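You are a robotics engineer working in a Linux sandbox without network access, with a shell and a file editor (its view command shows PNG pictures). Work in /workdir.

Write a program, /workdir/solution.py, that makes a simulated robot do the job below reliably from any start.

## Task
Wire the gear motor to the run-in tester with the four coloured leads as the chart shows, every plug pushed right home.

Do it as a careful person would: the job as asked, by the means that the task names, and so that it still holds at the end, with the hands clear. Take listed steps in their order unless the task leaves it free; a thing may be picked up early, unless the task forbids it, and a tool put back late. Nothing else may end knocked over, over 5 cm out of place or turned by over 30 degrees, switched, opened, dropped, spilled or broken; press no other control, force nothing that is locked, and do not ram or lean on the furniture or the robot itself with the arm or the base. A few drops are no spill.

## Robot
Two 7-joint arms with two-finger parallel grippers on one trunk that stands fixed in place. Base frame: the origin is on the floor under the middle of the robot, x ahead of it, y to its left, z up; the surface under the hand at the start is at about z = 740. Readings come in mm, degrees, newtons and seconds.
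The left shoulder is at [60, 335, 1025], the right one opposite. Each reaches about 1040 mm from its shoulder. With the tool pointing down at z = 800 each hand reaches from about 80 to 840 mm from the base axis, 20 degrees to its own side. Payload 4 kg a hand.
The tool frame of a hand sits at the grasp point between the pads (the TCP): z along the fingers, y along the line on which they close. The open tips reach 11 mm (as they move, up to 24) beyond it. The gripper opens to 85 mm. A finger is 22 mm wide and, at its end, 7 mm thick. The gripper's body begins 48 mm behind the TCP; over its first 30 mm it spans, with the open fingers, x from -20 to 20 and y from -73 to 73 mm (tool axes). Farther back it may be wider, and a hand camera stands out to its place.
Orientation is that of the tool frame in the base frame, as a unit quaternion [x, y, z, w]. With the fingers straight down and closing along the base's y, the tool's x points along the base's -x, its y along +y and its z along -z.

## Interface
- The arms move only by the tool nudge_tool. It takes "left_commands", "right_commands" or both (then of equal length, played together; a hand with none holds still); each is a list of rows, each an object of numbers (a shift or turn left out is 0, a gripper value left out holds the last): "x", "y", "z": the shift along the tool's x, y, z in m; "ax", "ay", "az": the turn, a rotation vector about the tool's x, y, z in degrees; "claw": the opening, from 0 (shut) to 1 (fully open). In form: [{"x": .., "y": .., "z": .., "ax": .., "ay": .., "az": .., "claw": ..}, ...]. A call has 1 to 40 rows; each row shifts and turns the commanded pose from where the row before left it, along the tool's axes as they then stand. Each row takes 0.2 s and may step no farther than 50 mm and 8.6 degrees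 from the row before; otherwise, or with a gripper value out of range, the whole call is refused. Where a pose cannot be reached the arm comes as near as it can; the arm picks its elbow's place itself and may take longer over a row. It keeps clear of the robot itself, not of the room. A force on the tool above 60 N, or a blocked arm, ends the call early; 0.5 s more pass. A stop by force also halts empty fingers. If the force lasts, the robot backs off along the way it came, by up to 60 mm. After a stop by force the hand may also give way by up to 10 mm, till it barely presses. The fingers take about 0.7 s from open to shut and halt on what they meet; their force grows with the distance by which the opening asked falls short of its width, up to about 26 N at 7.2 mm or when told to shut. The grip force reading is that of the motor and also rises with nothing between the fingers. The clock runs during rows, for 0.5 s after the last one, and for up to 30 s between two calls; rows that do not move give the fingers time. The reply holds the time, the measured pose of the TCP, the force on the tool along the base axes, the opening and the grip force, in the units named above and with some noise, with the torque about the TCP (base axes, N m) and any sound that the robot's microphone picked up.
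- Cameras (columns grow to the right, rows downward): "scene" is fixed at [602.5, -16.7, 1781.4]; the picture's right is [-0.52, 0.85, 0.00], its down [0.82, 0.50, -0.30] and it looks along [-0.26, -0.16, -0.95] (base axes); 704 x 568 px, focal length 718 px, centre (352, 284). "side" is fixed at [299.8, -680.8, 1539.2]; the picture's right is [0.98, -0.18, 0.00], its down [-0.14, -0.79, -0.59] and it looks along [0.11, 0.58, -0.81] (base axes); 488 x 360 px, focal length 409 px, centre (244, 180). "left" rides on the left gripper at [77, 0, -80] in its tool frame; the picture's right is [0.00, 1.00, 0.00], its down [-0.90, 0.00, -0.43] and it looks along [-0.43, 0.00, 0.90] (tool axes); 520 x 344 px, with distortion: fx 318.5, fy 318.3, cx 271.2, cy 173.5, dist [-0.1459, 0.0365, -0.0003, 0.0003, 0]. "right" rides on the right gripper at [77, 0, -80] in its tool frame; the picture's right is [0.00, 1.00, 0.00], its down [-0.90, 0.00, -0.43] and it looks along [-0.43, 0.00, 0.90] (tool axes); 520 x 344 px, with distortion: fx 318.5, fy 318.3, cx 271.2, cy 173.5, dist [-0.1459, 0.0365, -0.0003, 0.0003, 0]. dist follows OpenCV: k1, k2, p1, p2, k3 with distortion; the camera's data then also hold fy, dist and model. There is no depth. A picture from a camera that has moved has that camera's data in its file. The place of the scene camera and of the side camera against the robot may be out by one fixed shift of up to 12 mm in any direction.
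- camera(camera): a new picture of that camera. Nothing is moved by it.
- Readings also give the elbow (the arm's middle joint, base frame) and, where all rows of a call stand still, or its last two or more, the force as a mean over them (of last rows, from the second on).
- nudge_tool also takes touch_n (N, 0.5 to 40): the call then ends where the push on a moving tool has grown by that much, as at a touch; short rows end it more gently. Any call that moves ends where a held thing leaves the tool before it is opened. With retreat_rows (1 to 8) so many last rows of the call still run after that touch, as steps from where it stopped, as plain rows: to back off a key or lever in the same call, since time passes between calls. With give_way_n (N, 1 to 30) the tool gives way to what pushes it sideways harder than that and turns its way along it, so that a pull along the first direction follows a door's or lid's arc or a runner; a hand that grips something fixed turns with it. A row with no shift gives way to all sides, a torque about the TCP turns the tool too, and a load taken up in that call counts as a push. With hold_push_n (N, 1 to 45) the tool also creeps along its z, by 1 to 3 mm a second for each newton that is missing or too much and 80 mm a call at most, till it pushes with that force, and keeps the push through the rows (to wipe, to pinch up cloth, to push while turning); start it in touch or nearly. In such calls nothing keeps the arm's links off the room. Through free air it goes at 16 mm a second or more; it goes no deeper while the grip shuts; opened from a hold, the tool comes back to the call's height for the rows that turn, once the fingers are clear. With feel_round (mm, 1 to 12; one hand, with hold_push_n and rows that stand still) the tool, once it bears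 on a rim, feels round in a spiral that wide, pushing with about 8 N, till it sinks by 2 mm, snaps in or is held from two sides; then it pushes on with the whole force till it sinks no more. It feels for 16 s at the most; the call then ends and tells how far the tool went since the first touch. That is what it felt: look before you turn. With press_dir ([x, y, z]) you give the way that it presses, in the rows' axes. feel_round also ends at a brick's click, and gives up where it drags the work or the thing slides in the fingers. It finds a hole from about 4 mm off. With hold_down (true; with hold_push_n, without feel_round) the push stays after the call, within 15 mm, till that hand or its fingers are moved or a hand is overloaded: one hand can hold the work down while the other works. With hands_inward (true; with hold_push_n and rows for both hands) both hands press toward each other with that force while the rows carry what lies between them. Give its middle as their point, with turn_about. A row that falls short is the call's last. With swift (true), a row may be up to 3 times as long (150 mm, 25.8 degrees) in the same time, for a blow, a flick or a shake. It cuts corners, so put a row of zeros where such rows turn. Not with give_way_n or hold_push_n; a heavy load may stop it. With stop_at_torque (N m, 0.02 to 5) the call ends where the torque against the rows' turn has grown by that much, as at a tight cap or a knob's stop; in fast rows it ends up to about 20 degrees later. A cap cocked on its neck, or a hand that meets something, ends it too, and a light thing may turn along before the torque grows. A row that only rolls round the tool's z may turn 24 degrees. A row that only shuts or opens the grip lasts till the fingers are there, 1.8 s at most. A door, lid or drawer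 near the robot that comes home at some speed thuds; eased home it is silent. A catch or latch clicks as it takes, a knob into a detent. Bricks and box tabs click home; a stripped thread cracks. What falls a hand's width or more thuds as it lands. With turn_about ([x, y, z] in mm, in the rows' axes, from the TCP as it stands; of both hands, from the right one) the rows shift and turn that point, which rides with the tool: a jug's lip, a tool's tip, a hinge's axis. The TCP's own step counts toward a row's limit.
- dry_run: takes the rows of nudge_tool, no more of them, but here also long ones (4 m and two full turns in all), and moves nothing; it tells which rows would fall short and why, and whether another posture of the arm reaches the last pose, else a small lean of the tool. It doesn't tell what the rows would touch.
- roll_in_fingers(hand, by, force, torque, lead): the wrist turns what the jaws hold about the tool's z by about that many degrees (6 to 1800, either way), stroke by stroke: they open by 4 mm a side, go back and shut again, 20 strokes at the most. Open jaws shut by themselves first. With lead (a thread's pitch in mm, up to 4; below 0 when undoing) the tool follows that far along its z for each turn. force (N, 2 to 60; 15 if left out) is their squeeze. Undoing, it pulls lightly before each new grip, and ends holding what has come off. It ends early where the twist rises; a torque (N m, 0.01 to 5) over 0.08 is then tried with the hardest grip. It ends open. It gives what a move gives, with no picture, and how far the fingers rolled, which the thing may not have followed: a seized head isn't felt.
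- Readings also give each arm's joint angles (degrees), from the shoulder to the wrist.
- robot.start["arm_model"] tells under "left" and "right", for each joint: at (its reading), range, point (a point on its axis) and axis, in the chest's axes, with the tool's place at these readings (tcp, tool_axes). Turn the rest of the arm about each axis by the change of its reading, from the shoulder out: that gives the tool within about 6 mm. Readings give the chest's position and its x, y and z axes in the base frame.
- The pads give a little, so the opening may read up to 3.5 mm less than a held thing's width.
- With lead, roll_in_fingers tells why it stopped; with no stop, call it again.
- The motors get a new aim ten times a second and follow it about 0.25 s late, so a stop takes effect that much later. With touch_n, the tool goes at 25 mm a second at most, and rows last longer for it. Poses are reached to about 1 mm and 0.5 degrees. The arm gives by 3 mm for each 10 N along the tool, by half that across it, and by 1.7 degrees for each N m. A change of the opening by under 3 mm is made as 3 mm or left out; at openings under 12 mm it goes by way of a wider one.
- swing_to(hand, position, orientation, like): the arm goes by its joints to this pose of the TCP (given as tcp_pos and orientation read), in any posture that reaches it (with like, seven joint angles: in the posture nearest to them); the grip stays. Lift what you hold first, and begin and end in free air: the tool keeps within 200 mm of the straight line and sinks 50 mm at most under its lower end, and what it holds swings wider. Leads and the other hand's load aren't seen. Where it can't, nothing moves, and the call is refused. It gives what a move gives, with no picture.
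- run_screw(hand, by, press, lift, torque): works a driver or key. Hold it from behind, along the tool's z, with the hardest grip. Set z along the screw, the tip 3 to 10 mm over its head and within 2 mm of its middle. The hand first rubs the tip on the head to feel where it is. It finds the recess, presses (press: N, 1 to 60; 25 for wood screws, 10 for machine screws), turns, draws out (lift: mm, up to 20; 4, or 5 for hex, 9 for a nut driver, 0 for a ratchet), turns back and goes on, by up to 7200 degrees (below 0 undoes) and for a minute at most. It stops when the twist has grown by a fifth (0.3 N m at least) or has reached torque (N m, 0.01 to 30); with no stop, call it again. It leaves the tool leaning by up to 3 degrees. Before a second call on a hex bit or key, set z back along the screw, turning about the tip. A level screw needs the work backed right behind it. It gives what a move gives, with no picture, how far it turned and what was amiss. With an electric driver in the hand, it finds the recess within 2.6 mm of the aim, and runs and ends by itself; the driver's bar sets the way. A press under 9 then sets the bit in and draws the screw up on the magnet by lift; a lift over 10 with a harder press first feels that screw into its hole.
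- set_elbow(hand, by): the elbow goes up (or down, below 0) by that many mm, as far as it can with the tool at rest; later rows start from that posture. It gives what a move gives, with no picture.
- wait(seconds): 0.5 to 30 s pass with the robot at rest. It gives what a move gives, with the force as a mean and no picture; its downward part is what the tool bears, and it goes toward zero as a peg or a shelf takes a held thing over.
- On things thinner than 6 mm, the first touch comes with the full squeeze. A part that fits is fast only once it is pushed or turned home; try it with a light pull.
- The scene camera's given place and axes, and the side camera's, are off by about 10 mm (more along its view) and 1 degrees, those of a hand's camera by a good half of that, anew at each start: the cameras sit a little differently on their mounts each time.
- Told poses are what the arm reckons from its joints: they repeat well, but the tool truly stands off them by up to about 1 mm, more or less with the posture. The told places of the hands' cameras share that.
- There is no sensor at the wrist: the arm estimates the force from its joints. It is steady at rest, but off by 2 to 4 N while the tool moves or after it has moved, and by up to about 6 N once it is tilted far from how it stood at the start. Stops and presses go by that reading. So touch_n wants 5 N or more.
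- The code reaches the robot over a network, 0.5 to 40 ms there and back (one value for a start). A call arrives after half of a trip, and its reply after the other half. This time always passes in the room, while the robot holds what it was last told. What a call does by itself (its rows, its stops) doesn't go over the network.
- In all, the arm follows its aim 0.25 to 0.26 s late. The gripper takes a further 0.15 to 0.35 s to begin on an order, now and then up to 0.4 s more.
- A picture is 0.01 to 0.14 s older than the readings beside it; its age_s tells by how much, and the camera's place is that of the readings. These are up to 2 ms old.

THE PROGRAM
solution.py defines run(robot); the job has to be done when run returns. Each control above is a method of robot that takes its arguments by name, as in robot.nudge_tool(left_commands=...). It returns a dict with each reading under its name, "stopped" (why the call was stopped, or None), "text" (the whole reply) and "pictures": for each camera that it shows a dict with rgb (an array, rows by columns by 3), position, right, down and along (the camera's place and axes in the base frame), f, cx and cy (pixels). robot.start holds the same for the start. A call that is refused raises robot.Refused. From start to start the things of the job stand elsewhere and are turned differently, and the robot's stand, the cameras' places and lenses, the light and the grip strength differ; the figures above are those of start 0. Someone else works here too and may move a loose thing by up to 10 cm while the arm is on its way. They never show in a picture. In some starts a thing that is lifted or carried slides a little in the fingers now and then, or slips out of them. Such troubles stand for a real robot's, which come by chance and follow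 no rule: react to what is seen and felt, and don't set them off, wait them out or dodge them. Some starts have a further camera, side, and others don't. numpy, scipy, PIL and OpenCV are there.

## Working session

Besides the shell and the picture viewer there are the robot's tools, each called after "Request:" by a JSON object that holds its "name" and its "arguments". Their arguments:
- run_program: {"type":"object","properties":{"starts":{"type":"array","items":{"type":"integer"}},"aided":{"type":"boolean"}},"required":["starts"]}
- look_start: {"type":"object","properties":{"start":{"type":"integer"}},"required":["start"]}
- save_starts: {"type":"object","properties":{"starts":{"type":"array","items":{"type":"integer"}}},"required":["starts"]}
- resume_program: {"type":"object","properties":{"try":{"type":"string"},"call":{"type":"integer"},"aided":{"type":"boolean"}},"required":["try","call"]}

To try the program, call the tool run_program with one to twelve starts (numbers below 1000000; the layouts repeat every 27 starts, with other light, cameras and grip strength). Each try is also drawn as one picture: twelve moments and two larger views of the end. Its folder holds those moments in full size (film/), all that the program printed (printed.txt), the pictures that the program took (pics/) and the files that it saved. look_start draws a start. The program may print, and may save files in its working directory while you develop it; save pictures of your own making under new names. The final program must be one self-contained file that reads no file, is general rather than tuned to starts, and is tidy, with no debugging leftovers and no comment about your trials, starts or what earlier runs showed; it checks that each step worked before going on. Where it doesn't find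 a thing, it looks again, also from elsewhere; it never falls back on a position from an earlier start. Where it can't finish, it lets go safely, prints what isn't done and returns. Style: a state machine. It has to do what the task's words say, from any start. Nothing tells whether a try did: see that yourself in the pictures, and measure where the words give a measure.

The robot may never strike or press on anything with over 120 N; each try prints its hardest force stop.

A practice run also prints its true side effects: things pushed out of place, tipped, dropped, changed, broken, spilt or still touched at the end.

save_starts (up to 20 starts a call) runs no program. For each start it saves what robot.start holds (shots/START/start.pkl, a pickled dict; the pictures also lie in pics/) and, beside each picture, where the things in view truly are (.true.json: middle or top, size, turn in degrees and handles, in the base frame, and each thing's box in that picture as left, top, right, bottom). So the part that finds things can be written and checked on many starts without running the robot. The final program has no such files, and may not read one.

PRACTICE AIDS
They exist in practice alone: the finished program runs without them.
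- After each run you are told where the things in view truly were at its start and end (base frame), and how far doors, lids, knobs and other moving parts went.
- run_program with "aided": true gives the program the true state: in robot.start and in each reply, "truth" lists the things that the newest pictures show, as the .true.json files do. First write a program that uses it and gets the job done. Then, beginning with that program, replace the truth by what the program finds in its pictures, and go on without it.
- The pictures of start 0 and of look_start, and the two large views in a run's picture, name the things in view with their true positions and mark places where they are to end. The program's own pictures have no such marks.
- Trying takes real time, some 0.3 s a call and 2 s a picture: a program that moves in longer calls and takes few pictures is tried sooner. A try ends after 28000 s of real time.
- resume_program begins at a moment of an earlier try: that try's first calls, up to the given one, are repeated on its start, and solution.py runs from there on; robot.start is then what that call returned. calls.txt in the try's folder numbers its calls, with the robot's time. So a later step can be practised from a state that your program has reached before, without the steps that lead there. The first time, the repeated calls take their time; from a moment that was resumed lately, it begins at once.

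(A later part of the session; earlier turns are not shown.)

```bash
cd /workdir && cat src/80_job.py
```

```text
# ---------------------------------------------------------------- the job

Option = collections.namedtuple('Option', 'cost state colour hand near far buried')
Sighting = collections.namedtuple('Sighting', 'plug clutter')


class Job:
    """A state machine: each state is a method that returns the next one."""

    def __init__(self, robot):
        self.rig = Rig(robot)
        self.hands = self.left, self.right = self.rig.hands
        self.bench = self.top = self.wiring = None
        self.leads, self.carried, self.snapped, self.wired = {}, set(), set(), set()
        self.colour = self.first = self.near = self.far = self.buried = None
        self.failures, self.pushes = collections.Counter(), collections.Counter()
        self.patience = PATIENCE
        self.trouble = self.troubled_state = None

    # ---- getting to know the bench

    def turn_wrists(self):
        """Take the posture in which the wrists can turn through all the poses of the job."""
        poses = {hand: Pose(np.array([710.0, hand.side * 330 + 50, 1250]), 192, -60) for hand in self.hands}
        self.rig.go(poses)
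        for hand in self.hands:
            self.rig.swing(hand, poses[hand], TURNED_POSTURE)
        return self.find_units

    def find_units(self):
        rows = {}
        for x, y in (500, -75), (420, -155), (580, 5), (420, 5), (580, -155):
            self.rig.go({hand: Pose.looking([x, y + hand.side * 170, TABLE_Z + 100], 330, 180, -5)
                         for hand in self.hands}, pause=1)
            for hand in self.hands:
                for row in find_socket_rows(self.rig.look(hand)):
                    rows.setdefault(self.left if row[0, 2] < TABLE_Z + 98 else self.right, row)
            if len(rows) == 2:
                break
        else:
            raise Trouble('the tester or the motor does not show')
        aside = {hand: Pose(np.array([380, rows[hand][:, 1].mean() + hand.side * 220, TABLE_Z + 310]), 180, 0)
                 for hand in self.hands}
        self.rig.go(aside)
        for hand, kind in zip(self.hands, ('tester', 'motor')):
            hand.unit = self.measure_unit(hand, kind, rows[hand])
            self.rig.go({hand: aside[hand]})
        self.bench = Bench(self.left.unit, self.right.unit)
        return self.read_chart

    def measure_unit(self, hand, kind, rough_row):
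        """Look at a row of sockets from all round, which gives its place and the camera's mounting error."""
        middle, sightings = rough_row.mean(0), []
        farther = 12 * (self.failures[self.find_units] % 4)
        for outward, tilt, distance in CALIBRATION_VIEWS:
            pose = Pose.looking(middle, distance + farther, hand.facing(outward), tilt)
            if not (hand.reaches(pose) and self.rig.move({hand: pose}, pause=1)):
                continue
            view = self.rig.look(hand)
            for row in find_socket_rows(view):
                sockets = [measure_socket(view, place) for place in row]
                if np.linalg.norm(row.mean(0) - middle) < 50 and all(socket is not None for socket in sockets):
                    sightings.append((view, view.project(np.array(sockets))))
        if len(sightings) < 4:
            raise Trouble(f'the sockets of the {kind} show in too few pictures')
        row, hand.mount, misfit = calibrate(sightings, rough_row)
        if misfit > 1.0:
            raise Trouble(f'the pictures of the {kind} do not agree')
        return Unit(kind, row, socket_labels(sightings[0][0], row))

    def read_chart(self):
        """Match the names on the chart, which stands behind the units, with those at the sockets."""
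        sheet = self.bench.place(240, 0, 150)
        for left, distance in CHART_VIEWS:
            hand = self.left if left > 0 else self.right
            self.rig.go({hand: Pose.looking(sheet + [0, left, 0], distance, 180, -42)}, pause=1)
            self.wiring = read_wiring(self.rig.look(hand), sheet, [each.labels for each in self.bench.units])
            self.rest([hand])
            if self.wiring:
                return self.survey
        raise Trouble('the chart is not legible')

    def survey(self):
        """Find the leads that are still to be wired; a plug that shows from nowhere may be standing in its socket."""
        self.rest(self.hands)
        if len(self.wired) == len(COLOURS):
            return self.inspect_all
        most = -1
        for view in np.roll(SURVEY_VIEWS, -self.failures[self.choose], axis=0):
            top = self.look_over(*view)
            leads = {lead.colour: lead for lead in map(top.lead, COLOURS)
                     if lead and (lead.colour not in self.wired or lead.plugs[0].fit > SURE_FIT)}
            self.wired.difference_update(leads)
            count = sum(len(lead.plugs) for lead in leads.values())
            if count > most:
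                most, self.top, self.leads = count, top, leads
            if most == 2 * (len(COLOURS) - len(self.wired)):
                return self.choose
        lying = [lead.colour for lead in self.leads.values() if len(lead.plugs) == 2]
        self.colour = min(self.carried.difference(self.wired, lying), default=None)
        return self.take_again if self.colour else self.choose

    def choose(self):
        """Settle on the lead, the plug and the hand to go on with."""
        options = [option for lead in self.leads.values() for option in self.options(lead)]
        if not options:
            raise Trouble('no plug shows that a hand could take')
        choice = min(options, key=lambda option: option.cost + 200 * self.failures[option.colour, option.hand])
        _, state, self.colour, self.first, self.near, self.far, self.buried = choice
        self.rest([self.partner(self.first)])
        return state

    def options(self, lead):
        """The ways to begin on a lead; the cheapest takes both plugs of one that has no other lying on it."""
        others = self.others(lead.colour)
        clutter, under = Clutter.of(others), self.top.buried(lead, others)
        buried = under.any()
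        for hand, (near, order) in itertools.product(self.hands, zip(lead.plugs, (1, -1))):
            far = next((plug for plug in lead.plugs if plug is not near), None)
            if not (far and not buried and hand.side * (near.middle - far.middle)[1] > 380
                    and self.bench.grasp(self.partner(hand), far, clutter)):
                far = None
            cost = buried * (450 - under[::order].argmax() / 3) - clutter.room(near) / 10
            if self.bench.grasp(hand, near, clutter):
                yield Option(cost + (0 if far else 100), self.take_first, lead.colour, hand, near, far, buried)
            elif self.bench.upright_grasp(hand, near, clutter):
                cost += 350 - hand.side * near.middle[1] / 10
                yield Option(cost, self.shift_plug, lead.colour, hand, near, None, buried)

    # ---- taking up a lead

    def shift_plug(self):
        """Move a plug that lies awkwardly to where it can be taken properly."""
        hand, clutter = self.first, self.clutter()
        taker = self.left if heading(self.near.azimuth)[1] > 0 else self.right
        pose = self.bench.upright_grasp(hand, self.near, clutter)
        goal = self.bench.better_place(hand, pose, self.near, taker, clutter)
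        if not goal:
            raise Trouble(f'there is no better place for the {self.colour} plug')
        self.rig.go({hand: self.bench.above(pose)})
        self.rig.go({hand: pose.shifted(UP * (hand.pose.point[2] - pose.point[2]))}, opening=PICK_OPENING)
        self.shut_on_plug(hand, pose)
        self.rig.go({hand: pose.shifted(UP * 30)}, step=15)
        self.rig.go({hand: hand.pose.shifted([goal.point[0] - pose.point[0], 0, 0])}, step=20)
        self.set_down(hand, goal)
        self.failures[self.colour, hand] += 1
        self.patience -= 1
        return self.survey if self.patience > 0 else self.finish

    def take_first(self):
        self.take_plug(self.first, self.near, leeway=25)
        if self.far:
            return self.take_second
        return self.pull_free if self.buried or self.failures[self.colour] > 1 else self.draw_out

    def pull_free(self):
        """Pull the lead out lengthwise and low; lifted, it would take along whatever lies across it."""
        self.follow(self.first, self.bench.middle, PULLING_PATH)
        return self.draw_out

    def draw_out(self):
        """Lift the lead by one plug until it hangs free, then lay the other plug where it can be taken."""
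        hand, second = self.first, self.partner(self.first)
        self.far = self.bench.free_spot(second, hand.side * np.array([-60, -30, 0]), self.clutter())
        self.rig.go({hand: self.bench.above(hand.pose)}, step=25)
        self.follow(hand, self.far.middle - [0, hand.side * 30, PLUG_RADIUS], HANGING_PATH)
        return self.take_second

    def take_second(self):
        self.hold_aside(self.first, self.far, 465)
        self.take_plug(self.partner(self.first), self.far)
        return self.carry

    # ---- plugging it in

    def carry(self):
        """Lift the cable high over the units, so that it comes to lie behind the sockets and not across them."""
        self.pushes.clear()
        self.snapped -= {(self.colour, hand) for hand in self.hands}
        self.carried.add(self.colour)
        sockets = self.sockets(self.colour)
        self.approach(sockets, CARRYING_PATH)
        self.rig.go({hand: hand.over(socket, 25) for hand, socket in sockets.items()}, step=25, pause=1)
        return self.find_holes

    def find_holes(self):
        for hand, socket in self.sockets(self.colour).items():
            self.find_hole(hand, socket)
        return self.push_home

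    def push_home(self):
        self.pushes[self.colour] += 1
        if self.pushes[self.colour] > MOST_PUSHES:
            stuck = next((hand for hand in self.hands if (self.colour, hand) not in self.snapped), None)
            raise Trouble(f'the {self.colour} lead does not go home', stuck)
        for hand, socket in self.sockets(self.colour).items():
            self.push_in(hand, socket)
        self.release(self.hands)
        return self.inspect

    def inspect(self):
        views = {hand: self.rig.look(hand) for hand in self.hands}
        if not self.is_finished(self.colour, views):
            return self.take_again
        self.wired.add(self.colour)
        return self.survey

    def inspect_all(self):
        """Come back with free hands and see that every plug is still home."""
        middles = {hand: hand.unit.middle for hand in self.hands}
        self.approach(middles, opening=RELEASE_OPENING)
        self.rig.go({hand: withdrawn(seated_pose(middle + UP * 10, hand.pose.azimuth))
                     for hand, middle in middles.items()}, pause=1)
        views = {hand: self.rig.look(hand) for hand in self.hands}
        self.colour = next((colour for colour in COLOURS if not self.is_finished(colour, views)), None)
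        return self.take_again if self.colour else self.finish

    def take_again(self):
        """Take hold of the standing plugs of a lead that isn't home, which sets them straight in the fingers."""
        self.wired.discard(self.colour)
        self.carried.discard(self.colour)
        self.approach(self.sockets(self.colour), opening=RELEASE_OPENING)
        for hand, socket in self.sockets(self.colour).items():
            pose = seated_pose(socket + UP * 3, hand.pose.azimuth)
            self.rig.go({hand: withdrawn(pose)})
            self.rig.go({hand: pose}, step=5, pause=1, touch_n=12)
            self.rig.set_jaws([hand], 0)
            hand.grip = NOMINAL_GRIP
        if not all(map(self.rig.holds_plug, self.hands)):
            raise Trouble(f'a {self.colour} plug is out of its socket')
        return self.push_home

    # ---- troubles and the end

    def recover(self, state, trouble):
        """The state to go on with after a trouble."""
        print('Trouble:', trouble)
        self.trouble, self.troubled_state = trouble, state
        self.failures.update([state, self.colour, (self.colour, self.first)])
        self.patience -= 1
        if state == self.finish and self.failures[state] > 2:
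            return self.let_go
        if state == self.finish or self.patience <= 0:
            return self.finish
        return self.regroup if self.wiring else state

    def regroup(self):
        """Free the hands that have no proper hold and go on with what is left."""
        if self.troubled_state == self.regroup and all(map(self.rig.holds_plug, self.hands)):
            self.release([min(self.hands, key=lambda hand: hand.pose.point[2])])
        holders = self.holders()
        blamed, attempt = self.trouble.hand, self.failures[self.colour] % 3
        if len(holders) == 1 and blamed not in holders and self.troubled_state == self.take_second and attempt == 1:
            return self.take_second
        self.lift(holders)
        if len(holders) == 2:
            loose = blamed or self.hands[attempt % 2]
            self.first, self.far = self.partner(loose), self.put_down(loose)
            return self.take_second
        if holders and blamed not in holders and attempt:
            self.first = holders[0]
            return self.draw_out
        if holders:
            self.put_down(holders[0])
        return self.survey

    def finish(self):
        """Lay down whatever is still held and take the hands clear."""
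        if self.bench:
            holders = self.holders()
            self.lift(holders)
            for hand in holders:
                self.put_down(hand)
            self.rest(self.hands)
        return self.report

    def let_go(self):
        self.rig.set_jaws(self.hands, FULL_OPENING)
        return self.report

    def report(self):
        undone = [colour for colour in COLOURS if colour not in self.wired]
        if undone:
            print(f"Not done: these leads were not seen to be home at both ends: {', '.join(undone)}.")
        else:
            print('All four leads are wired as the chart shows.')

    # ---- steps that the states are made of

    def partner(self, hand):
        return self.left if hand is self.right else self.right

    def others(self, colour):
        return [lead for lead in self.leads.values() if lead.colour != colour]

    def clutter(self):
        return Clutter.of(self.others(self.colour))

    def sockets(self, colour):
        return {hand: hand.unit.sockets[number] for hand, number in zip(self.hands, self.wiring[colour])}

    def rest(self, hands, opening=FULL_OPENING):
        """Put hands aside, with the elbows where the joints have most room."""
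        poses = {hand: Pose(np.array([380.0, hand.side * 480, TABLE_Z + 320]), 180, 0) for hand in hands}
        self.rig.move({hand: self.bench.above(hand.pose) for hand in hands})
        self.rig.move(poses, opening=opening)
        for hand in hands:
            if np.abs(self.rig.reading(hand, 'joint angles') - REST_POSTURE).max() > 12:
                self.rig.swing(hand, poses[hand], REST_POSTURE)
            if hand.opening != opening:
                self.rig.set_jaws([hand], opening)

    def look_over(self, ahead, aside, up):
        """The whole strip of bench in front of the units, from two pictures of each hand."""
        shots = []
        for spots in (330, -110), (110, -330):
            self.rig.go({hand: Pose.placing(CAMERA_IN_TOOL, self.bench.place(ahead, left + aside, up), 180, 13)
                         for hand, left in zip(self.hands, spots)}, pause=1)
            shots += [(self.rig.look(hand), hand.opening) for hand in self.hands]
        low, high = self.bench.place(-290, -560, 0), self.bench.place(60, 560, 0)
        return TopView(shots, self.bench.units, low, high, self.bench.z + 5)

    def look_for_plug(self, hand, aim, distance):
        """Look at the place where a plug should lie, as on the way to take it: that plug and its clutter, or None."""
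        planned = self.bench.grasp(hand, aim, Clutter.of([]))
        pose = self.bench.close_look(hand, aim, planned.azimuth if planned else hand.facing(90), distance)
        self.rig.go({hand: pose.shifted(UP * max(self.bench.z + 220 - pose.point[2], 0))}, opening=PICK_OPENING)
        self.rig.go({hand: pose}, pause=1)
        top = TopView([(self.rig.look(hand), hand.opening)], self.bench.units,
                      aim.middle - 0.75 * distance, aim.middle + 0.75 * distance, self.bench.z + PLUG_RADIUS)
        plug = min(top.plugs(self.colour), key=aim.distance, default=None)
        return plug and Sighting(plug, Clutter(*top.clutter(plug)))

    def sight_plug(self, hand, expected):
        """A plug as it lies now, seen from as close by as it shows."""
        for along, distance in (0, CLOSE_LOOK), (-70, WIDE_LOOK), (50, WIDE_LOOK):
            sighting = self.look_for_plug(hand, Plug(expected.at(along), expected.azimuth), distance)
            if not sighting:
                continue
            if distance == CLOSE_LOOK and expected.distance(sighting.plug) < 30:
                return sighting
            closer = self.look_for_plug(hand, sighting.plug, CLOSE_LOOK)
            if closer and sighting.plug.distance(closer.plug) < 30:
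                return closer
            if sighting.plug.fit > SURE_FIT and not closer:
                return sighting
        raise Trouble(f'the {self.colour} plug is not where it lay')

    def take_plug(self, hand, expected, leeway=np.inf):
        plug, clutter = self.sight_plug(hand, expected)
        if expected.distance(plug) > leeway:
            raise Trouble(f'the {self.colour} lead has been moved')
        pose = self.bench.grasp(hand, plug, clutter)
        if not pose:
            raise Trouble(f'the {self.colour} plug does not lie free')
        self.shut_on_plug(hand, pose)
        tip = plug.middle + heading(pose.azimuth) * PIN_TIP
        hand.grip = Grip((tip - hand.pose.point) @ hand.axes * [1, 0, 1], hand.pose.tilt)
        self.rig.go({hand: pose.shifted(UP * 50)}, step=20, pause=1)
        self.check_grip(hand)

    def shut_on_plug(self, hand, pose):
        self.rig.go({hand: pose.shifted(UP * 22)}, opening=PICK_OPENING, pause=1)
        self.rig.go({hand: pose}, step=4, pause=1, touch_n=9)
        self.rig.set_jaws([hand], 0)
        if not self.rig.holds_plug(hand):
            raise Trouble(f'the fingers missed the {self.colour} plug')

    def check_grip(self, hand, by_glint=False):
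        """See how the plug sits in the fingers."""
        view = self.rig.look(hand)
        grip = measure_grip(view, hand.grip, by_glint)
        if not (grip and grip.is_firm() and self.rig.holds_plug(hand)):
            raise Trouble(f'the {hand.name} hand has no proper hold of the {self.colour} plug', hand)
        hand.grip = grip
        return view

    def follow(self, hand, origin, path):
        for ahead, aside, up, outward, tilt, step in path:
            pose = Pose(origin + [ahead, hand.side * aside, up], hand.facing(outward), tilt)
            self.rig.go({hand: pose}, step=step, pause=2)

    def hold_aside(self, hand, far, span):
        """Hold one plug out of the other arm's way, with the cable slack."""
        place = np.array([self.bench.middle[0] - 110, far.middle[1] + hand.side * span, self.bench.z + 110])
        self.rig.go({hand: Pose(place, hand.facing(70), -10)}, step=30)

    def approach(self, places, path=REACHING_PATH, opening=None):
        """Bring both hands before places on their units."""
        azimuths = plugging_azimuths(places)
        for before, up, tilt in path:
            points = {hand: places[hand] + heading(azimuth) * before for hand, azimuth in azimuths.items()}
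            self.rig.go({hand: Pose(np.r_[point[:2], self.bench.z + up], azimuths[hand], tilt)
                         for hand, point in points.items()}, step=25, opening=opening)

    def find_hole(self, hand, place):
        """Lower the pin into its socket; if it lands beside the hole, feel for that."""
        for attempt in range(3):
            view = self.check_grip(hand, by_glint=attempt == 0)
            if not may_be(self.colour, view, hand.grip):
                raise Trouble(f'the plug in the {hand.name} hand is not the {self.colour} one', hand)
            socket = measure_socket(view, place)
            socket = place if socket is None else socket
            self.rig.go({hand: hand.over(socket, 5)}, step=10, pause=2)
            unhindered = self.rig.move({hand: hand.over(socket, -10)}, step=1.0, touch_n=11)
            landing = hand.depth_in(socket)
            found = landing > (PIN_ENTERED if unhindered else PIN_SURELY_ENTERED) or self.rig.feel_round(hand)
            entered = found and hand.depth_in(socket) > PIN_ENTERED and self.rig.holds_plug(hand)
            if self.note_snap(hand) or entered:
                return
            hand.grip = hand.grip.landed(landing)
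            self.rig.go({hand: hand.pose.shifted(UP * 8)}, step=4)
            self.rig.go({hand: hand.over(socket, 25)}, step=10, pause=1)
        raise Trouble(f'the {self.colour} pin does not find its socket', hand)

    def push_in(self, hand, socket):
        """The arm is springy, so aiming beyond the seat gives a firm push; it grows until the plug snaps home."""
        push = -UP - SPREAD * unit(hand.stretch(hand.pose) * [1, 1, 0])
        aim = hand.pose.point
        for way in push * OVERPUSH - UP * np.clip(PIN_LENGTH - hand.depth_in(socket), 0, 12), push * 2, push * 2:
            aim = aim + way
            self.rig.move({hand: hand.pose.shifted(way)}, step=2, pause=2)
            depth, snapped, stopped = hand.depth_in(socket), self.note_snap(hand), self.rig.reply['stopped']
            if snapped or stopped or self.rig.reading(hand, 'contact_force')[2] > HARDEST_PUSH:
                break
        if not stopped:
            self.rig.move({hand: hand.pose.shifted(hand.pose.point - aim)}, step=3)
        if depth < PIN_SURELY_ENTERED and not snapped:
            raise Trouble(f'the {self.colour} pin is not in its socket', hand)

    def note_snap(self, hand):
        """Whether the hand's last move made its plug snap home."""
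        snapped = self.rig.heard('snap')
        if snapped:
            self.snapped.add((self.colour, hand))
        return snapped

    def is_finished(self, colour, views):
        """Whether both plugs of a lead were heard to snap and are seen to be home, or were just felt to be."""
        felt = self.pushes[colour] >= MOST_PUSHES
        return all((colour, hand) in self.snapped and (felt or is_home(views[hand], socket))
                   for hand, socket in self.sockets(colour).items())

    def set_down(self, hand, pose):
        self.rig.go({hand: pose.shifted(UP * 25)}, step=25)
        self.rig.move({hand: pose}, step=4, touch_n=7)
        self.release([hand])

    def release(self, hands):
        """Open the fingers and draw them off whatever they were at."""
        self.rig.set_jaws(hands, RELEASE_OPENING)
        low = [hand for hand in hands if hand.pose.point[2] < self.bench.z + 70]
        self.rig.move({hand: hand.pose.shifted(UP * 25) if hand in low else withdrawn(hand.pose) for hand in hands},
                      step=15, pause=1)

    def holders(self):
        """The hands that hold a plug, once the others are put aside."""
        self.rig.wait(1.0)
        holders = [hand for hand in self.hands if self.rig.holds_plug(hand)]
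        for hand in self.hands:
            if hand not in holders and hand.opening < FULL_OPENING:
                self.release([hand])
                self.rest([hand])
        return holders

    def lift(self, holders):
        """Draw held plugs up, out of their sockets if they are in any, and bring them in front of the units."""
        for hand in holders:
            self.rig.move({hand: hand.pose.shifted(UP * 35)}, step=6)
        if holders:
            self.rig.move({hand: self.bench.above(hand.pose) for hand in holders}, step=25)

    def put_down(self, hand):
        """Lay a held plug on a free spot on the hand's own side; the plug as it then lies."""
        lefts = hand.side * np.clip(hand.side * self.bench.middle[1] + np.array([220, 260, 300]), 20, 400)
        spot = self.bench.free_spot(hand, lefts, self.clutter())
        pose = self.bench.pose_at(spot, spot.azimuth, PICK_TILT, HIGH_GRIP)
        if self.rig.holds_plug(self.partner(hand)):
            self.hold_aside(self.partner(hand), spot, 400)
        elif not self.rig.move({hand: self.bench.above(pose)}, step=25):
            self.rest([hand], 0)
        self.rig.go({hand: self.bench.above(pose)}, step=25)
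        self.set_down(hand, pose)
        return spot


def run(robot):
    job = Job(robot)
    state = job.turn_wrists
    while state:
        try:
            state = state()
        except Trouble as trouble:
            state = job.recover(state, trouble)
        except robot.Refused as refusal:
            state = job.recover(state, Trouble(f'the robot refused a call ({refusal})'))
```

```bash
cd /workdir && cat src/60_rig.py src/50_grip.py src/55_seating.py; cat tr.sh; ./tr.sh 050_391726 49 53 | cut -c1-400
```

```text
# ---------------------------------------------------------------- arms

class Trouble(Exception):
    """A step did not work out; the hand is the one whose hold is to blame, if any."""

    def __init__(self, message, hand=None):
        super().__init__(message)
        self.hand = hand


class Hand:
    """One arm: what it was last told, its camera's mounting error, the unit it serves and the plug it holds."""

    def __init__(self, name, side):
        self.name, self.side = name, side
        self.pose = self.axes = None
        self.opening = FULL_OPENING
        self.mount = np.zeros(6)
        self.unit = self.grip = None

    def facing(self, outward):
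        """The azimuth that turns the camera from the robot's trunk toward this hand's own side."""
        return 180.0 - self.side * outward

    @staticmethod
    def wrist(pose):
        return pose.to_base([0, 0, -WRIST_BEHIND_TOOL])

    def stretch(self, pose):
        """From the shoulder to the wrist."""
        return self.wrist(pose) - SHOULDER * [1, self.side, 1]

    def slack(self, pose):
        """How much nearer to the shoulder the wrist might be and still be lifted past it."""
        return np.linalg.norm(np.maximum(self.stretch(pose), [-np.inf, -np.inf, 0])) - REACH[0]

    def reaches(self, pose):
        return self.slack(pose) > 0 and np.linalg.norm(self.stretch(pose)) < REACH[1]

    def over(self, place, height):
        """The pose that holds the plug upright with the end of its pin at a height over a place."""
        tilt = self.grip.upright_tilt + LEAN
        return Pose.placing(self.grip.at(PLUG_HALF), place + UP * height, self.pose.azimuth, tilt)

    def depth_in(self, socket):
        return socket[2] - (self.pose.point + self.axes @ self.grip.at(PLUG_HALF))[2]


class Rig:
    """Moves and pictures, in terms of poses in the base frame."""

    def __init__(self, robot):
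        self.robot = robot
        self.reply = robot.start
        self.hands = [Hand('left', 1), Hand('right', -1)]
        for hand in self.hands:
            self.adopt(hand)

    def reading(self, hand, name):
        return np.array(self.reply[f'{hand.name}_{name}'], float)

    def measured(self, hand):
        return self.reading(hand, 'tcp_pos'), Rotation.from_quat(self.reading(hand, 'orientation')).as_matrix()

    def holds_plug(self, hand):
        return hand.opening == 0 and abs(self.reading(hand, 'finger_gap') - 2 * PLUG_RADIUS) < 2.5

    def heard(self, sound):
        return sound in str(self.reply.get('heard'))

    def look(self, hand):
        picture = self.robot.camera(camera=hand.name)['pictures'][hand.name]
        return View(picture, self.reading(hand, 'tcp_pos'), hand.mount)

    def adopt(self, hand):
        """Take the measured pose as the one to go on from."""
        point, hand.axes = self.measured(hand)
        azimuth = azimuth_of(np.cross(UP, hand.axes[:, 1]), hand.pose.azimuth if hand.pose else 180.0)
        hand.pose = Pose(point, azimuth, np.degrees(np.arctan2(hand.axes[2, 0], -hand.axes[2, 2])))

    def move(self, goals, step=40.0, opening=None, pause=0, **options):
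        """Take hands straight to their goals; True if they got there."""
        count = 1
        for hand, goal in goals.items():
            turn = np.hypot(goal.azimuth - hand.pose.azimuth, goal.tilt - hand.pose.tilt)
            count = max(count, int(np.ceil(max(np.linalg.norm(goal.point - hand.pose.point) / step, turn / 7.5))))
        levelling = max(int((angle_between(hand.axes, hand.pose.axes) + 6.5) / 7.5) for hand in goals)
        shares = np.r_[np.zeros(levelling), np.arange(1, count + 1) / count, np.ones(pause)]
        starts = {hand: hand.pose for hand in goals}
        far = any(np.linalg.norm(hand.wrist(goal) - hand.wrist(hand.pose)) > 60 for hand, goal in goals.items())
        for first in range(0, len(shares), 40):
            commands = {}
            for hand, goal in goals.items():
                rows = [self.next_row(hand, starts[hand].toward(goal, share)) for share in shares[first:first + 40]]
                commands[f'{hand.name}_commands'] = rows
                if opening is not None:
                    rows[0]['claw'] = opening / FULL_OPENING
            blocked = far and not self.make_room(commands)
            if not blocked:
                self.reply = self.robot.nudge_tool(**commands, **options)
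            for hand in goals:
                self.adopt(hand)
                hand.opening = hand.opening if blocked or opening is None else opening
            if blocked or self.reply['stopped']:
                return False
        return all(np.linalg.norm(hand.pose.point - goal.point) < 10 and angle_between(hand.axes, goal.axes) < 3
                   for hand, goal in goals.items())

    def make_room(self, commands):
        """Shift the elbows until the rows are in reach; False if that can't be done."""
        for by in -50, -60, 150, 0:
            verdict = self.robot.dry_run(**commands)['text']
            short = [hand for hand in self.hands if f'{hand.name} hand would fall short' in verdict]
            if not short or not by:
                return not short
            for hand in short:
                self.reply = self.robot.set_elbow(hand=hand.name, by=by)

    def go(self, goals, **options):
        if not self.move(goals, **options):
            raise Trouble(f"a move fell short ({self.reply['stopped'] or 'out of reach'})")

    def feel_round(self, hand):
        """Rub a pin round on the panel until it is in its hole; True if it is."""
        self.reply = self.robot.nudge_tool(**{f'{hand.name}_commands': [{}] * 3}, feel_round=8, hold_push_n=11,
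                                           press_dir=(hand.axes.T @ -UP).tolist())
        self.adopt(hand)
        return 'it sank' in str(self.reply['stopped'])

    def wait(self, seconds):
        self.reply = self.robot.wait(seconds=seconds)

    def set_jaws(self, hands, opening):
        rows = [{'claw': opening / FULL_OPENING}]
        self.reply = self.robot.nudge_tool(**{f'{hand.name}_commands': rows for hand in hands})
        for hand in hands:
            hand.opening = opening

    @staticmethod
    def next_row(hand, pose):
        """The row that takes a hand on to a near pose."""
        shift = hand.axes.T @ (pose.point - hand.pose.point) / 1000
        turn = Rotation.from_matrix(hand.axes.T @ pose.axes).as_rotvec(degrees=True)
        turn *= 8.4 / max(np.linalg.norm(turn), 8.4)
        hand.pose, hand.axes = pose, hand.axes @ Rotation.from_rotvec(turn, degrees=True).as_matrix()
        return dict(zip(('x', 'y', 'z', 'ax', 'ay', 'az'), map(float, [*shift, *turn])))

    def swing(self, hand, goal, like):
        self.reply = self.robot.swing_to(hand=hand.name, position=goal.point.tolist(), like=list(like),
                                         orientation=Rotation.from_matrix(goal.axes).as_quat().tolist())
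        hand.pose = goal
        self.adopt(hand)


# ---------------------------------------------------------------- a plug in the fingers

@dataclass
class Grip:
    """Where a held plug's pin is, in the tool's frame: the middle of its round tip and the way it points."""
    tip: np.ndarray
    pitch: float

    @property
    def axis(self):
        return np.array([np.cos(np.radians(self.pitch)), 0, np.sin(np.radians(self.pitch))])

    @property
    def upright_tilt(self):
        """The tool's tilt at which the pin points straight down."""
        return self.pitch - 90

    def at(self, along, above=0.0):
        """A point on the plug, counted from its middle."""
        return self.tip + self.axis * (along - PIN_TIP) + np.cross([0, 1, 0], self.axis) * above

    def moved(self, slide, turn):
        pivot = self.at(*GRIP_CENTRE)
        swung = Rotation.from_euler('y', -turn, degrees=True).apply(self.tip + self.axis * slide - pivot)
        return Grip(pivot + swung, self.pitch + turn)

    def landed(self, depth):
        """The grip that looks the same to the camera, given that the pin met the panel at this supposed depth."""
        ray = unit(self.tip - CAMERA_IN_TOOL)
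        return Grip(self.tip - ray * np.clip(depth / (ray @ self.axis), -7, 7), self.pitch)

    def is_firm(self):
        """Whether enough of the body is between the pads and the pin stands clear of them."""
        offset = NOMINAL_GRIP.at(*GRIP_CENTRE) - self.at(*GRIP_CENTRE)
        return abs(self.pitch - PICK_TILT) < 18 and abs(offset @ self.axis) < 7 and np.linalg.norm(offset) < 9


def lowest_corner(tilt):
    return np.array([-FINGER_HALF_WIDTH * np.sign(tilt), 0, FINGER_TIP])


NOMINAL_GRIP = Grip(lowest_corner(PICK_TILT) - Grip(np.zeros(3), PICK_TILT).at(GRIP_ALONG, LOW_GRIP - PLUG_RADIUS),
                    PICK_TILT)


def white_of(view):
    grey = view.rgb.mean(-1)
    bright = view.rgb[(grey > np.percentile(grey, 75)) & (view.rgb.max(-1) < 252)]
    return np.median(bright, 0) if len(bright) > 100 else np.full(3, 255.0)


def gilt_image(view):
    """How much yellower than white each pixel is."""
    red, green, blue = np.moveaxis(view.rgb / white_of(view), -1, 0)
    off_hue = np.maximum(np.abs(red - 1.1 * green) - 0.15 * green, 0)
    return (np.minimum(red, green) - blue - 0.6 * off_hue).astype(np.float32)


def may_be(colour, view, grip):
    """False if the plug that a hand holds upright looks clearly more like one of another colour."""
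    along, across = patch(-8, 8, -4, 4)[..., None]
    body = view.sample(view.from_tool(grip.at(along, PLUG_RADIUS) + across * [0, 1, 0])[None])[0]
    seen = np.median(tints(np.log((body + 10) / (white_of(view) + 10))), 0)
    misfits = {name: np.linalg.norm(seen - usual) for name, usual in UPRIGHT_TINTS.items()}
    return misfits[colour] < min(misfits.values()) + 0.25


def see_pin(view, grip):
    """The pixels where the pin comes out from behind the body and where it ends; None if it doesn't show."""
    step = 0.2
    along, across = np.arange(-12, 48, step), np.arange(-7, 7, step)
    points = view.from_tool(grip.at(0) + along[:, None, None] * grip.axis + across[:, None] * [0, 1, 0])
    strip = cv2.GaussianBlur(view.sample(points, gilt_image(view)), (0, 0), 1.5)
    core = ndimage.uniform_filter1d(strip, int(3 / step), axis=1)
    sides = np.maximum(*(ndimage.shift(core, (0, way * 4.5 / step), order=0, mode='nearest') for way in (1, -1)))
    ridge = ndimage.uniform_filter1d(core - sides, int(8 / step), axis=0)
    row, column = np.unravel_index(ridge.argmax(), ridge.shape)
    if ridge[row, column] < 0.04:
        return None
    profile = core[:, column]
    parts = ndimage.label(profile > 0.5 * np.median(profile[max(row - 15, 0):row + 15]))[0]
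    rows = np.flatnonzero(parts == parts[row])
    if not parts[row] or not 6 < len(rows) * step < 22:
        return None
    ends = []
    for end, part in ((rows[0], rows[:len(rows) // 2]), (rows[-1], rows[len(rows) // 2:])):
        section = strip[part].mean(0) * (np.abs(across - across[column]) < 3.5)
        inside = np.flatnonzero(section > 0.4 * section.max())
        ends.append(view.project(points[end, inside].mean(0)))
    return np.array(ends)


def see_glint(view, grip):
    """The pixel where the rounded rear of an upright plug's body catches the light."""
    along, across = np.arange(-20, -11, 0.1), np.arange(-4, 4.1, 0.5)
    points = view.from_tool(grip.at(0, PLUG_RADIUS) + along[:, None, None] * grip.axis + across[:, None] * [0, 1, 0])
    ridge = -ndimage.gaussian_filter1d(view.sample(points).mean((1, 2)), 6, order=2)
    return view.project(points[ridge.argmax()].mean(0))


def fit_grip(view, expected, seen):
    """The grip that explains the pixels of the pin's two ends, and of the glint if given, by a move in the fingers."""
    def changed(p):
        grip = expected.moved(p[0], p[1])
        return Grip(grip.at(PIN_TIP, p[2]) + [0, p[3], 0], grip.pitch)

    def misfit(p):
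        grip = changed(p)
        ray = unit(grip.tip - view.to_tool(view.position))
        rim = grip.tip + PIN_RADIUS * unit(grip.axis - ray * (ray @ grip.axis))
        errors = view.project(view.from_tool([grip.at(*BODY_EDGE), rim, grip.at(*BODY_GLINT)][:len(seen)])) - seen
        return np.r_[errors[:, 1], errors[1, 0], 0.1 * p[1], 0.2 * p[2]]

    return changed(least_squares(misfit, np.zeros(4)).x)


def measure_grip(view, expected, by_glint):
    """How a plug sits in the fingers; None if no pin shows. The glint also tells how far it is from the camera."""
    pin = see_pin(view, expected)
    if pin is None:
        return None
    rough = fit_grip(view, expected, pin)
    fine = fit_grip(view, expected, np.vstack([pin, see_glint(view, rough)])) if by_glint else rough
    return fine if np.linalg.norm(fine.tip - rough.tip) < 8 else rough


# ---------------------------------------------------------------- a plug in its socket

def upright_patch(view, socket, ahead, half_width, low, high):
    """Points of an upright rectangle that faces the camera from over a socket."""
    toward = unit((view.position - socket) * [1, 1, 0])
    across, up = np.meshgrid(np.arange(-half_width, half_width + 0.1, 0.5), np.arange(low, high + 0.1, 0.5))
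    return socket + toward * ahead + across[..., None] * np.cross(UP, toward) + up[..., None] * UP


def bare_panel(view, socket):
    """How much of the panel shows where the body of a plug would hide it."""
    image = tints(np.log(cv2.GaussianBlur(view.rgb, (0, 0), 0.6) + 10))
    panel = np.median(view.sample(upright_patch(view, socket, 13, 9, 0, 0), image), (0, 1))
    body = view.sample(upright_patch(view, socket, PLUG_RADIUS, 4.5, 8, 14), image)
    return np.all(np.abs(body - panel) < [0.2, 0.08, 0.08], -1).mean()


def bare_pin(view, socket):
    """How much a gilt pin stands out between a socket and the body of its plug."""
    strip = view.sample(upright_patch(view, socket, 0, 5, 1, 8), gilt_image(view))
    return (strip[:, 8:13].mean(1) - strip[:, [0, -1]].max(1)).max()


def is_home(view, socket):
    """Whether a plug stands in a socket with none of its pin showing, as seen from low down."""
    return bare_panel(view, socket) < 0.15 and bare_pin(view, socket) < 0.048


#!/bin/bash
# tr.sh run first_snap last_snap [width]
awk -v a=$2 -v b=$3 '/^STATE/{n=$2} n>=a&&n<=b' /workdir/runs/${1/_/_start}/trace.txt | sed 's/np.float64//g; s/array//g; s/  */ /g' | if [ -z "$Q" ]; then sed 's/q \[[^]]*\]//'; else sed 's/F \[[^]]*\]//'; fi | cut -c1-${4:-170}
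```

```bash
cd /workdir && ./tr.sh 050_391726 25 27 330 | head -70; ls runs/050_start391726/; sed -n 1,40p runs/050_start391726/printed.txt
```

```text
STATE 25 carry 302.9 grey
 mv l 306.4 [ 374.6 5.1 1140.4] 180 -10 err 1.1 0.4  F [0.5 1. 0.4] g 14.1 
 mv r 306.4 [ 385.5 -255.9 1140.4] 180 -10 err 1.3 0.2  F [-1.6 0.4 0.3] g 14.1 
 mv l 308.0 [ 479.6 5.1 1140.4] 180 -10 err 1.5 0.3  F [-0.3 -1.6 -0.8] g 14.1 
 mv r 308.0 [ 490.5 -255.9 1140.4] 180 -10 err 1.3 0.2  F [-1.3 1.8 -0.9] g 14.1 
 mv l 310.0 [434.6 5.1 990.4] 180 -25 err 0.8 0.2  F [-0.2 -1.6 1. ] g 14.1 
 mv r 310.0 [ 445.5 -255.9 990.4] 180 -25 err 1.1 0.1  F [-1.7 1.1 -1. ] g 14.1 
 mv l 311.7 [463.9 5.3 882.8] 180 -32 err 0.6 0.5  F [-2. -0.4 1.2] g 14.1 
 mv r 311.7 [ 471.5 -256.4 940.7] 180 -32 err 0.4 0.3  F [-1.3 1.5 1. ] g 14.1 
STATE 26 find_holes 311.7 grey
 pic 50 l
 measure_grip (([11.7, -0.6, 48.2]), (54.8))
 socket [-0.6 -0.1 0. ]
 mv l 313.0 [462.6 5.7 864. ] 180 -33 err 0.4 0.3  F [-0.7 0.4 1.5] g 14.1 
 TRUE [('grey', [480.0, 6.0, 843.0], -1.0, 2, [815.0, 871.0]), ('grey', [491.0, -256.0, 920.0], -179.0, 16, [891.0, 949.0])]
 mv l 316.5 [462.6 5.7 849. ] 180 -33 err 4.2 0.4  F [-1.5 0.7 6.7] g 14.1 
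 TRUE [('grey', [480.0, 6.0, 833.0], -1.0, 2, [804.0, 861.0]), ('grey', [491.0, -256.0, 920.0], -179.0, 16, [891.0, 949.0])]
 depth_in 5.7
 depth_in 5.7
 pic 51 r
 measure_grip (([14.6, -0.2, 43.9]), (47.3))
 socket [ 0. -0.1 0. ]
 mv r 318.4 [ 473. -256. 917.8] 180 -41 err 0.4 0.3  F [-2.4 -0.5 0.3] g 14.1 
 TRUE [('grey', [480.0, 6.0, 832.0], -1.0, 2, [804.0, 860.0]), ('grey', [496.0, -256.0, 901.0], -179.0, 8, [872.0, 929.0])]
 mv r 322.1 [ 473.1 -255.9 902.8] 180 -41 err 6.3 0.2  F [-1.5 0.5 2.1] g 14.1 stopped in row 16 (right hand): touch's li !!! 
 TRUE [('grey', [480.0, 6.0, 832.0], -1.0, 2, [804.0, 861.0]), ('grey', [495.0, -256.0, 892.0], -179.0, 9, [863.0, 921.0])]
 depth_in 3.7
 feel_round (331.3, Pose(point=([ 465.9, -257.2, 893.6]), azimuth=(179.94485522821628), tilt=(-41.474522087497974)), 'stopped in row 3 (right hand): the force on the tool passed its limit at 60 N (the readings are from after the stop); the commanded pose is now the measured one', ['the right tool went since the first touch: [-7.
 mv r 332.2 [ 465.9 -257.2 901.6] 180 -41 err 0.9 0.4  F [-3.6 3.5 1.7] g 14.4 
 TRUE [('grey', [480.0, 6.0, 833.0], -1.0, 2, [805.0, 861.0]), ('grey', [492.0, -257.0, 894.0], -175.0, 3, [865.0, 922.0])]
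 mv r 333.7 [ 479.5 -255.8 935.1] 180 -41 err 1.0 0.0  F [-2.6 0.5 -1. ] g 14.4 
 TRUE [('grey', [480.0, 6.0, 833.0], -1.0, 2, [805.0, 861.0]), ('grey', [505.0, -257.0, 927.0], -176.0, 3, [899.0, 956.0])]
 pic 52 r
 measure_grip (([ 7.7, 1. , 34. ]), (56.9))
TROUBLE the right hand has no proper hold of the grey plug
STATE 27 regroup 333.7 grey
 mv l 336.9 [462.4 5.4 888.2] 180 -34 err 0.2 0.2  F [ 0. -1.7 0.2] g 14.1 
 mv r 338.8 [ 479.3 -256.8 970.1] 180 -41 err 0.9 0.1  F [-2.5 1.3 0.7] g 14.4 
 mv l 341.3 [375.1 5.4 980.4] 180 -5 err 0.9 0.3  F [ 1. -2.2 -1.9] g 14.1 
 mv r 341.3 [ 375.1 -256.7 980.4] 180 -5 err 1.7 0.2  F [-1.5 0.1 0. ] g 14.4 
 mv l 343.8 [375.1 54.6 850.4] 110 -10 err 1.1 0.3  F [1.3 0.2 0.1] g 14.1 
 mv r 346.9 [ 355.1 -326.5 980.4] 270 30 err 1.6 0.2  F [-0.7 0.3 -1.4] g 14.4 
 mv r 349.0 [ 355.1 -326.5 793.7] 270 55 err 1.2 0.2  F [-1.1 1.4 0.1] g 14.4 
 mv r 351.0 [ 355.1 -326.5 768.7] 270 55 err 3.7 0.2  F [-1.7 1.1 0. ] g 14.1 stopped in row 6 (right hand): touch's lin !!! 
 set_jaws (22.0, [22.1], '')
 mv r 353.2 [ 354.6 -327.4 797.2] 270 55 err 1.1 0.2  F [-2.4 -0.5 -1.3] g 22.1 
calls.txt
film
film.png
log.pkl
pics
printed.txt
solution.py
trace.txt
Trouble: the right hand has no proper hold of the grey plug
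All four leads are wired as the chart shows.
pull_free:grey draw_out:grey [334s] draw_out:brown | wired 4 t 524.3
```

```bash
cd /workdir && grep -n -i "feel_round" runs/050_start391726/calls.txt | cut -c1-300; grep -n "feel_round (331" runs/050_start391726/trace.txt | cut -c1-900; cat pics.py; python3 pics.py 2 1.5 050_391726:49,50,51,52
```

```text
322:  feel_round (331.3, Pose(point=array([ 465.9, -257.2,  893.6]), azimuth=np.float64(179.94485522821628), tilt=np.float64(-41.474522087497974)), 'stopped in row 3 (right hand): the force on the tool passed its limit at 60 N (the readings are from after the stop); the commanded pose is now the measured one', ['the right tool went since the first touch: [-7.1, -1.3, -15.4]', 'stops so far: 1, the hardest at 60 N', 'stopped in row 3 (right hand): the force on the tool passed its limit at 60 N (the readings are from after the stop); the commanded pose is now the measured one'])
# pics.py cols scale dir:idx ... -> tmp/a.png
import sys,pickle,cv2,numpy as np,glob
cols,sc=int(sys.argv[1]),float(sys.argv[2]); ims=[]; C={}
for a in sys.argv[3:]:
    d,ks=a.split(':'); d=glob.glob('/workdir/runs/'+d.replace('_','_start'))[0]
    L=C.setdefault(d,pickle.load(open(d+'/log.pkl','rb'))[0])
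    for k in ks.split(','):
        im=cv2.resize(L[int(k)]['pic']['rgb'][::-1,::-1,::-1].copy(),(int(520*sc),int(344*sc)),interpolation=cv2.INTER_AREA)
        cv2.putText(im,a.split(':')[0]+':'+k,(4,im.shape[0]-5),0,0.45,(0,0,255),1); ims.append(im)
while len(ims)%cols: ims.append(ims[0]*0)
cv2.imwrite('/workdir/tmp/a.png',np.vstack([np.hstack(ims[i:i+cols]) for i in range(0,len(ims),cols)]))
```

View /workdir/tmp/a.png

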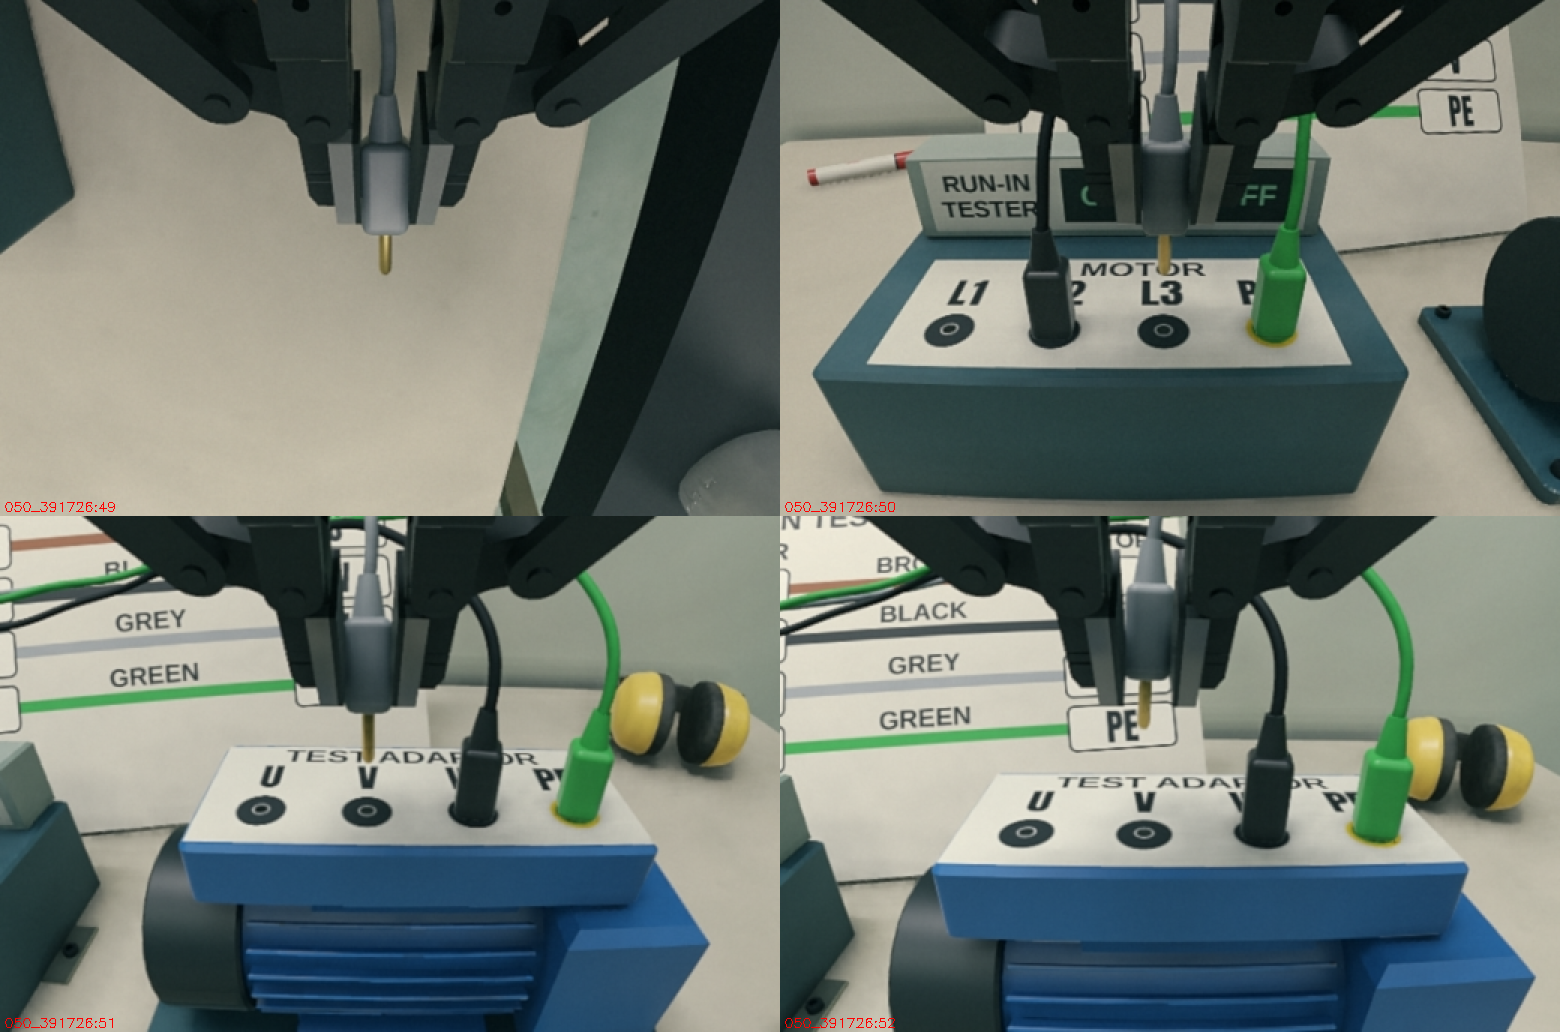

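```bash
cd /workdir && cat src/*.py > solution.py && cp solution.py tmp/final_v2.py && python3 -c "
import solution, inspect
print(solution.run)" && grep -n -i -E "truth|open\(|pickle|dbg|imwrite|np\.save|np\.load" solution.py; awk 'length>120' solution.py | wc -l; python3 -m pyflakes solution.py 2>&1 | head; wc -l solution.py
```

```text
<function run at 0x7f605692fec0>
0
python3.13: No module named pyflakes
1554 solution.py
```

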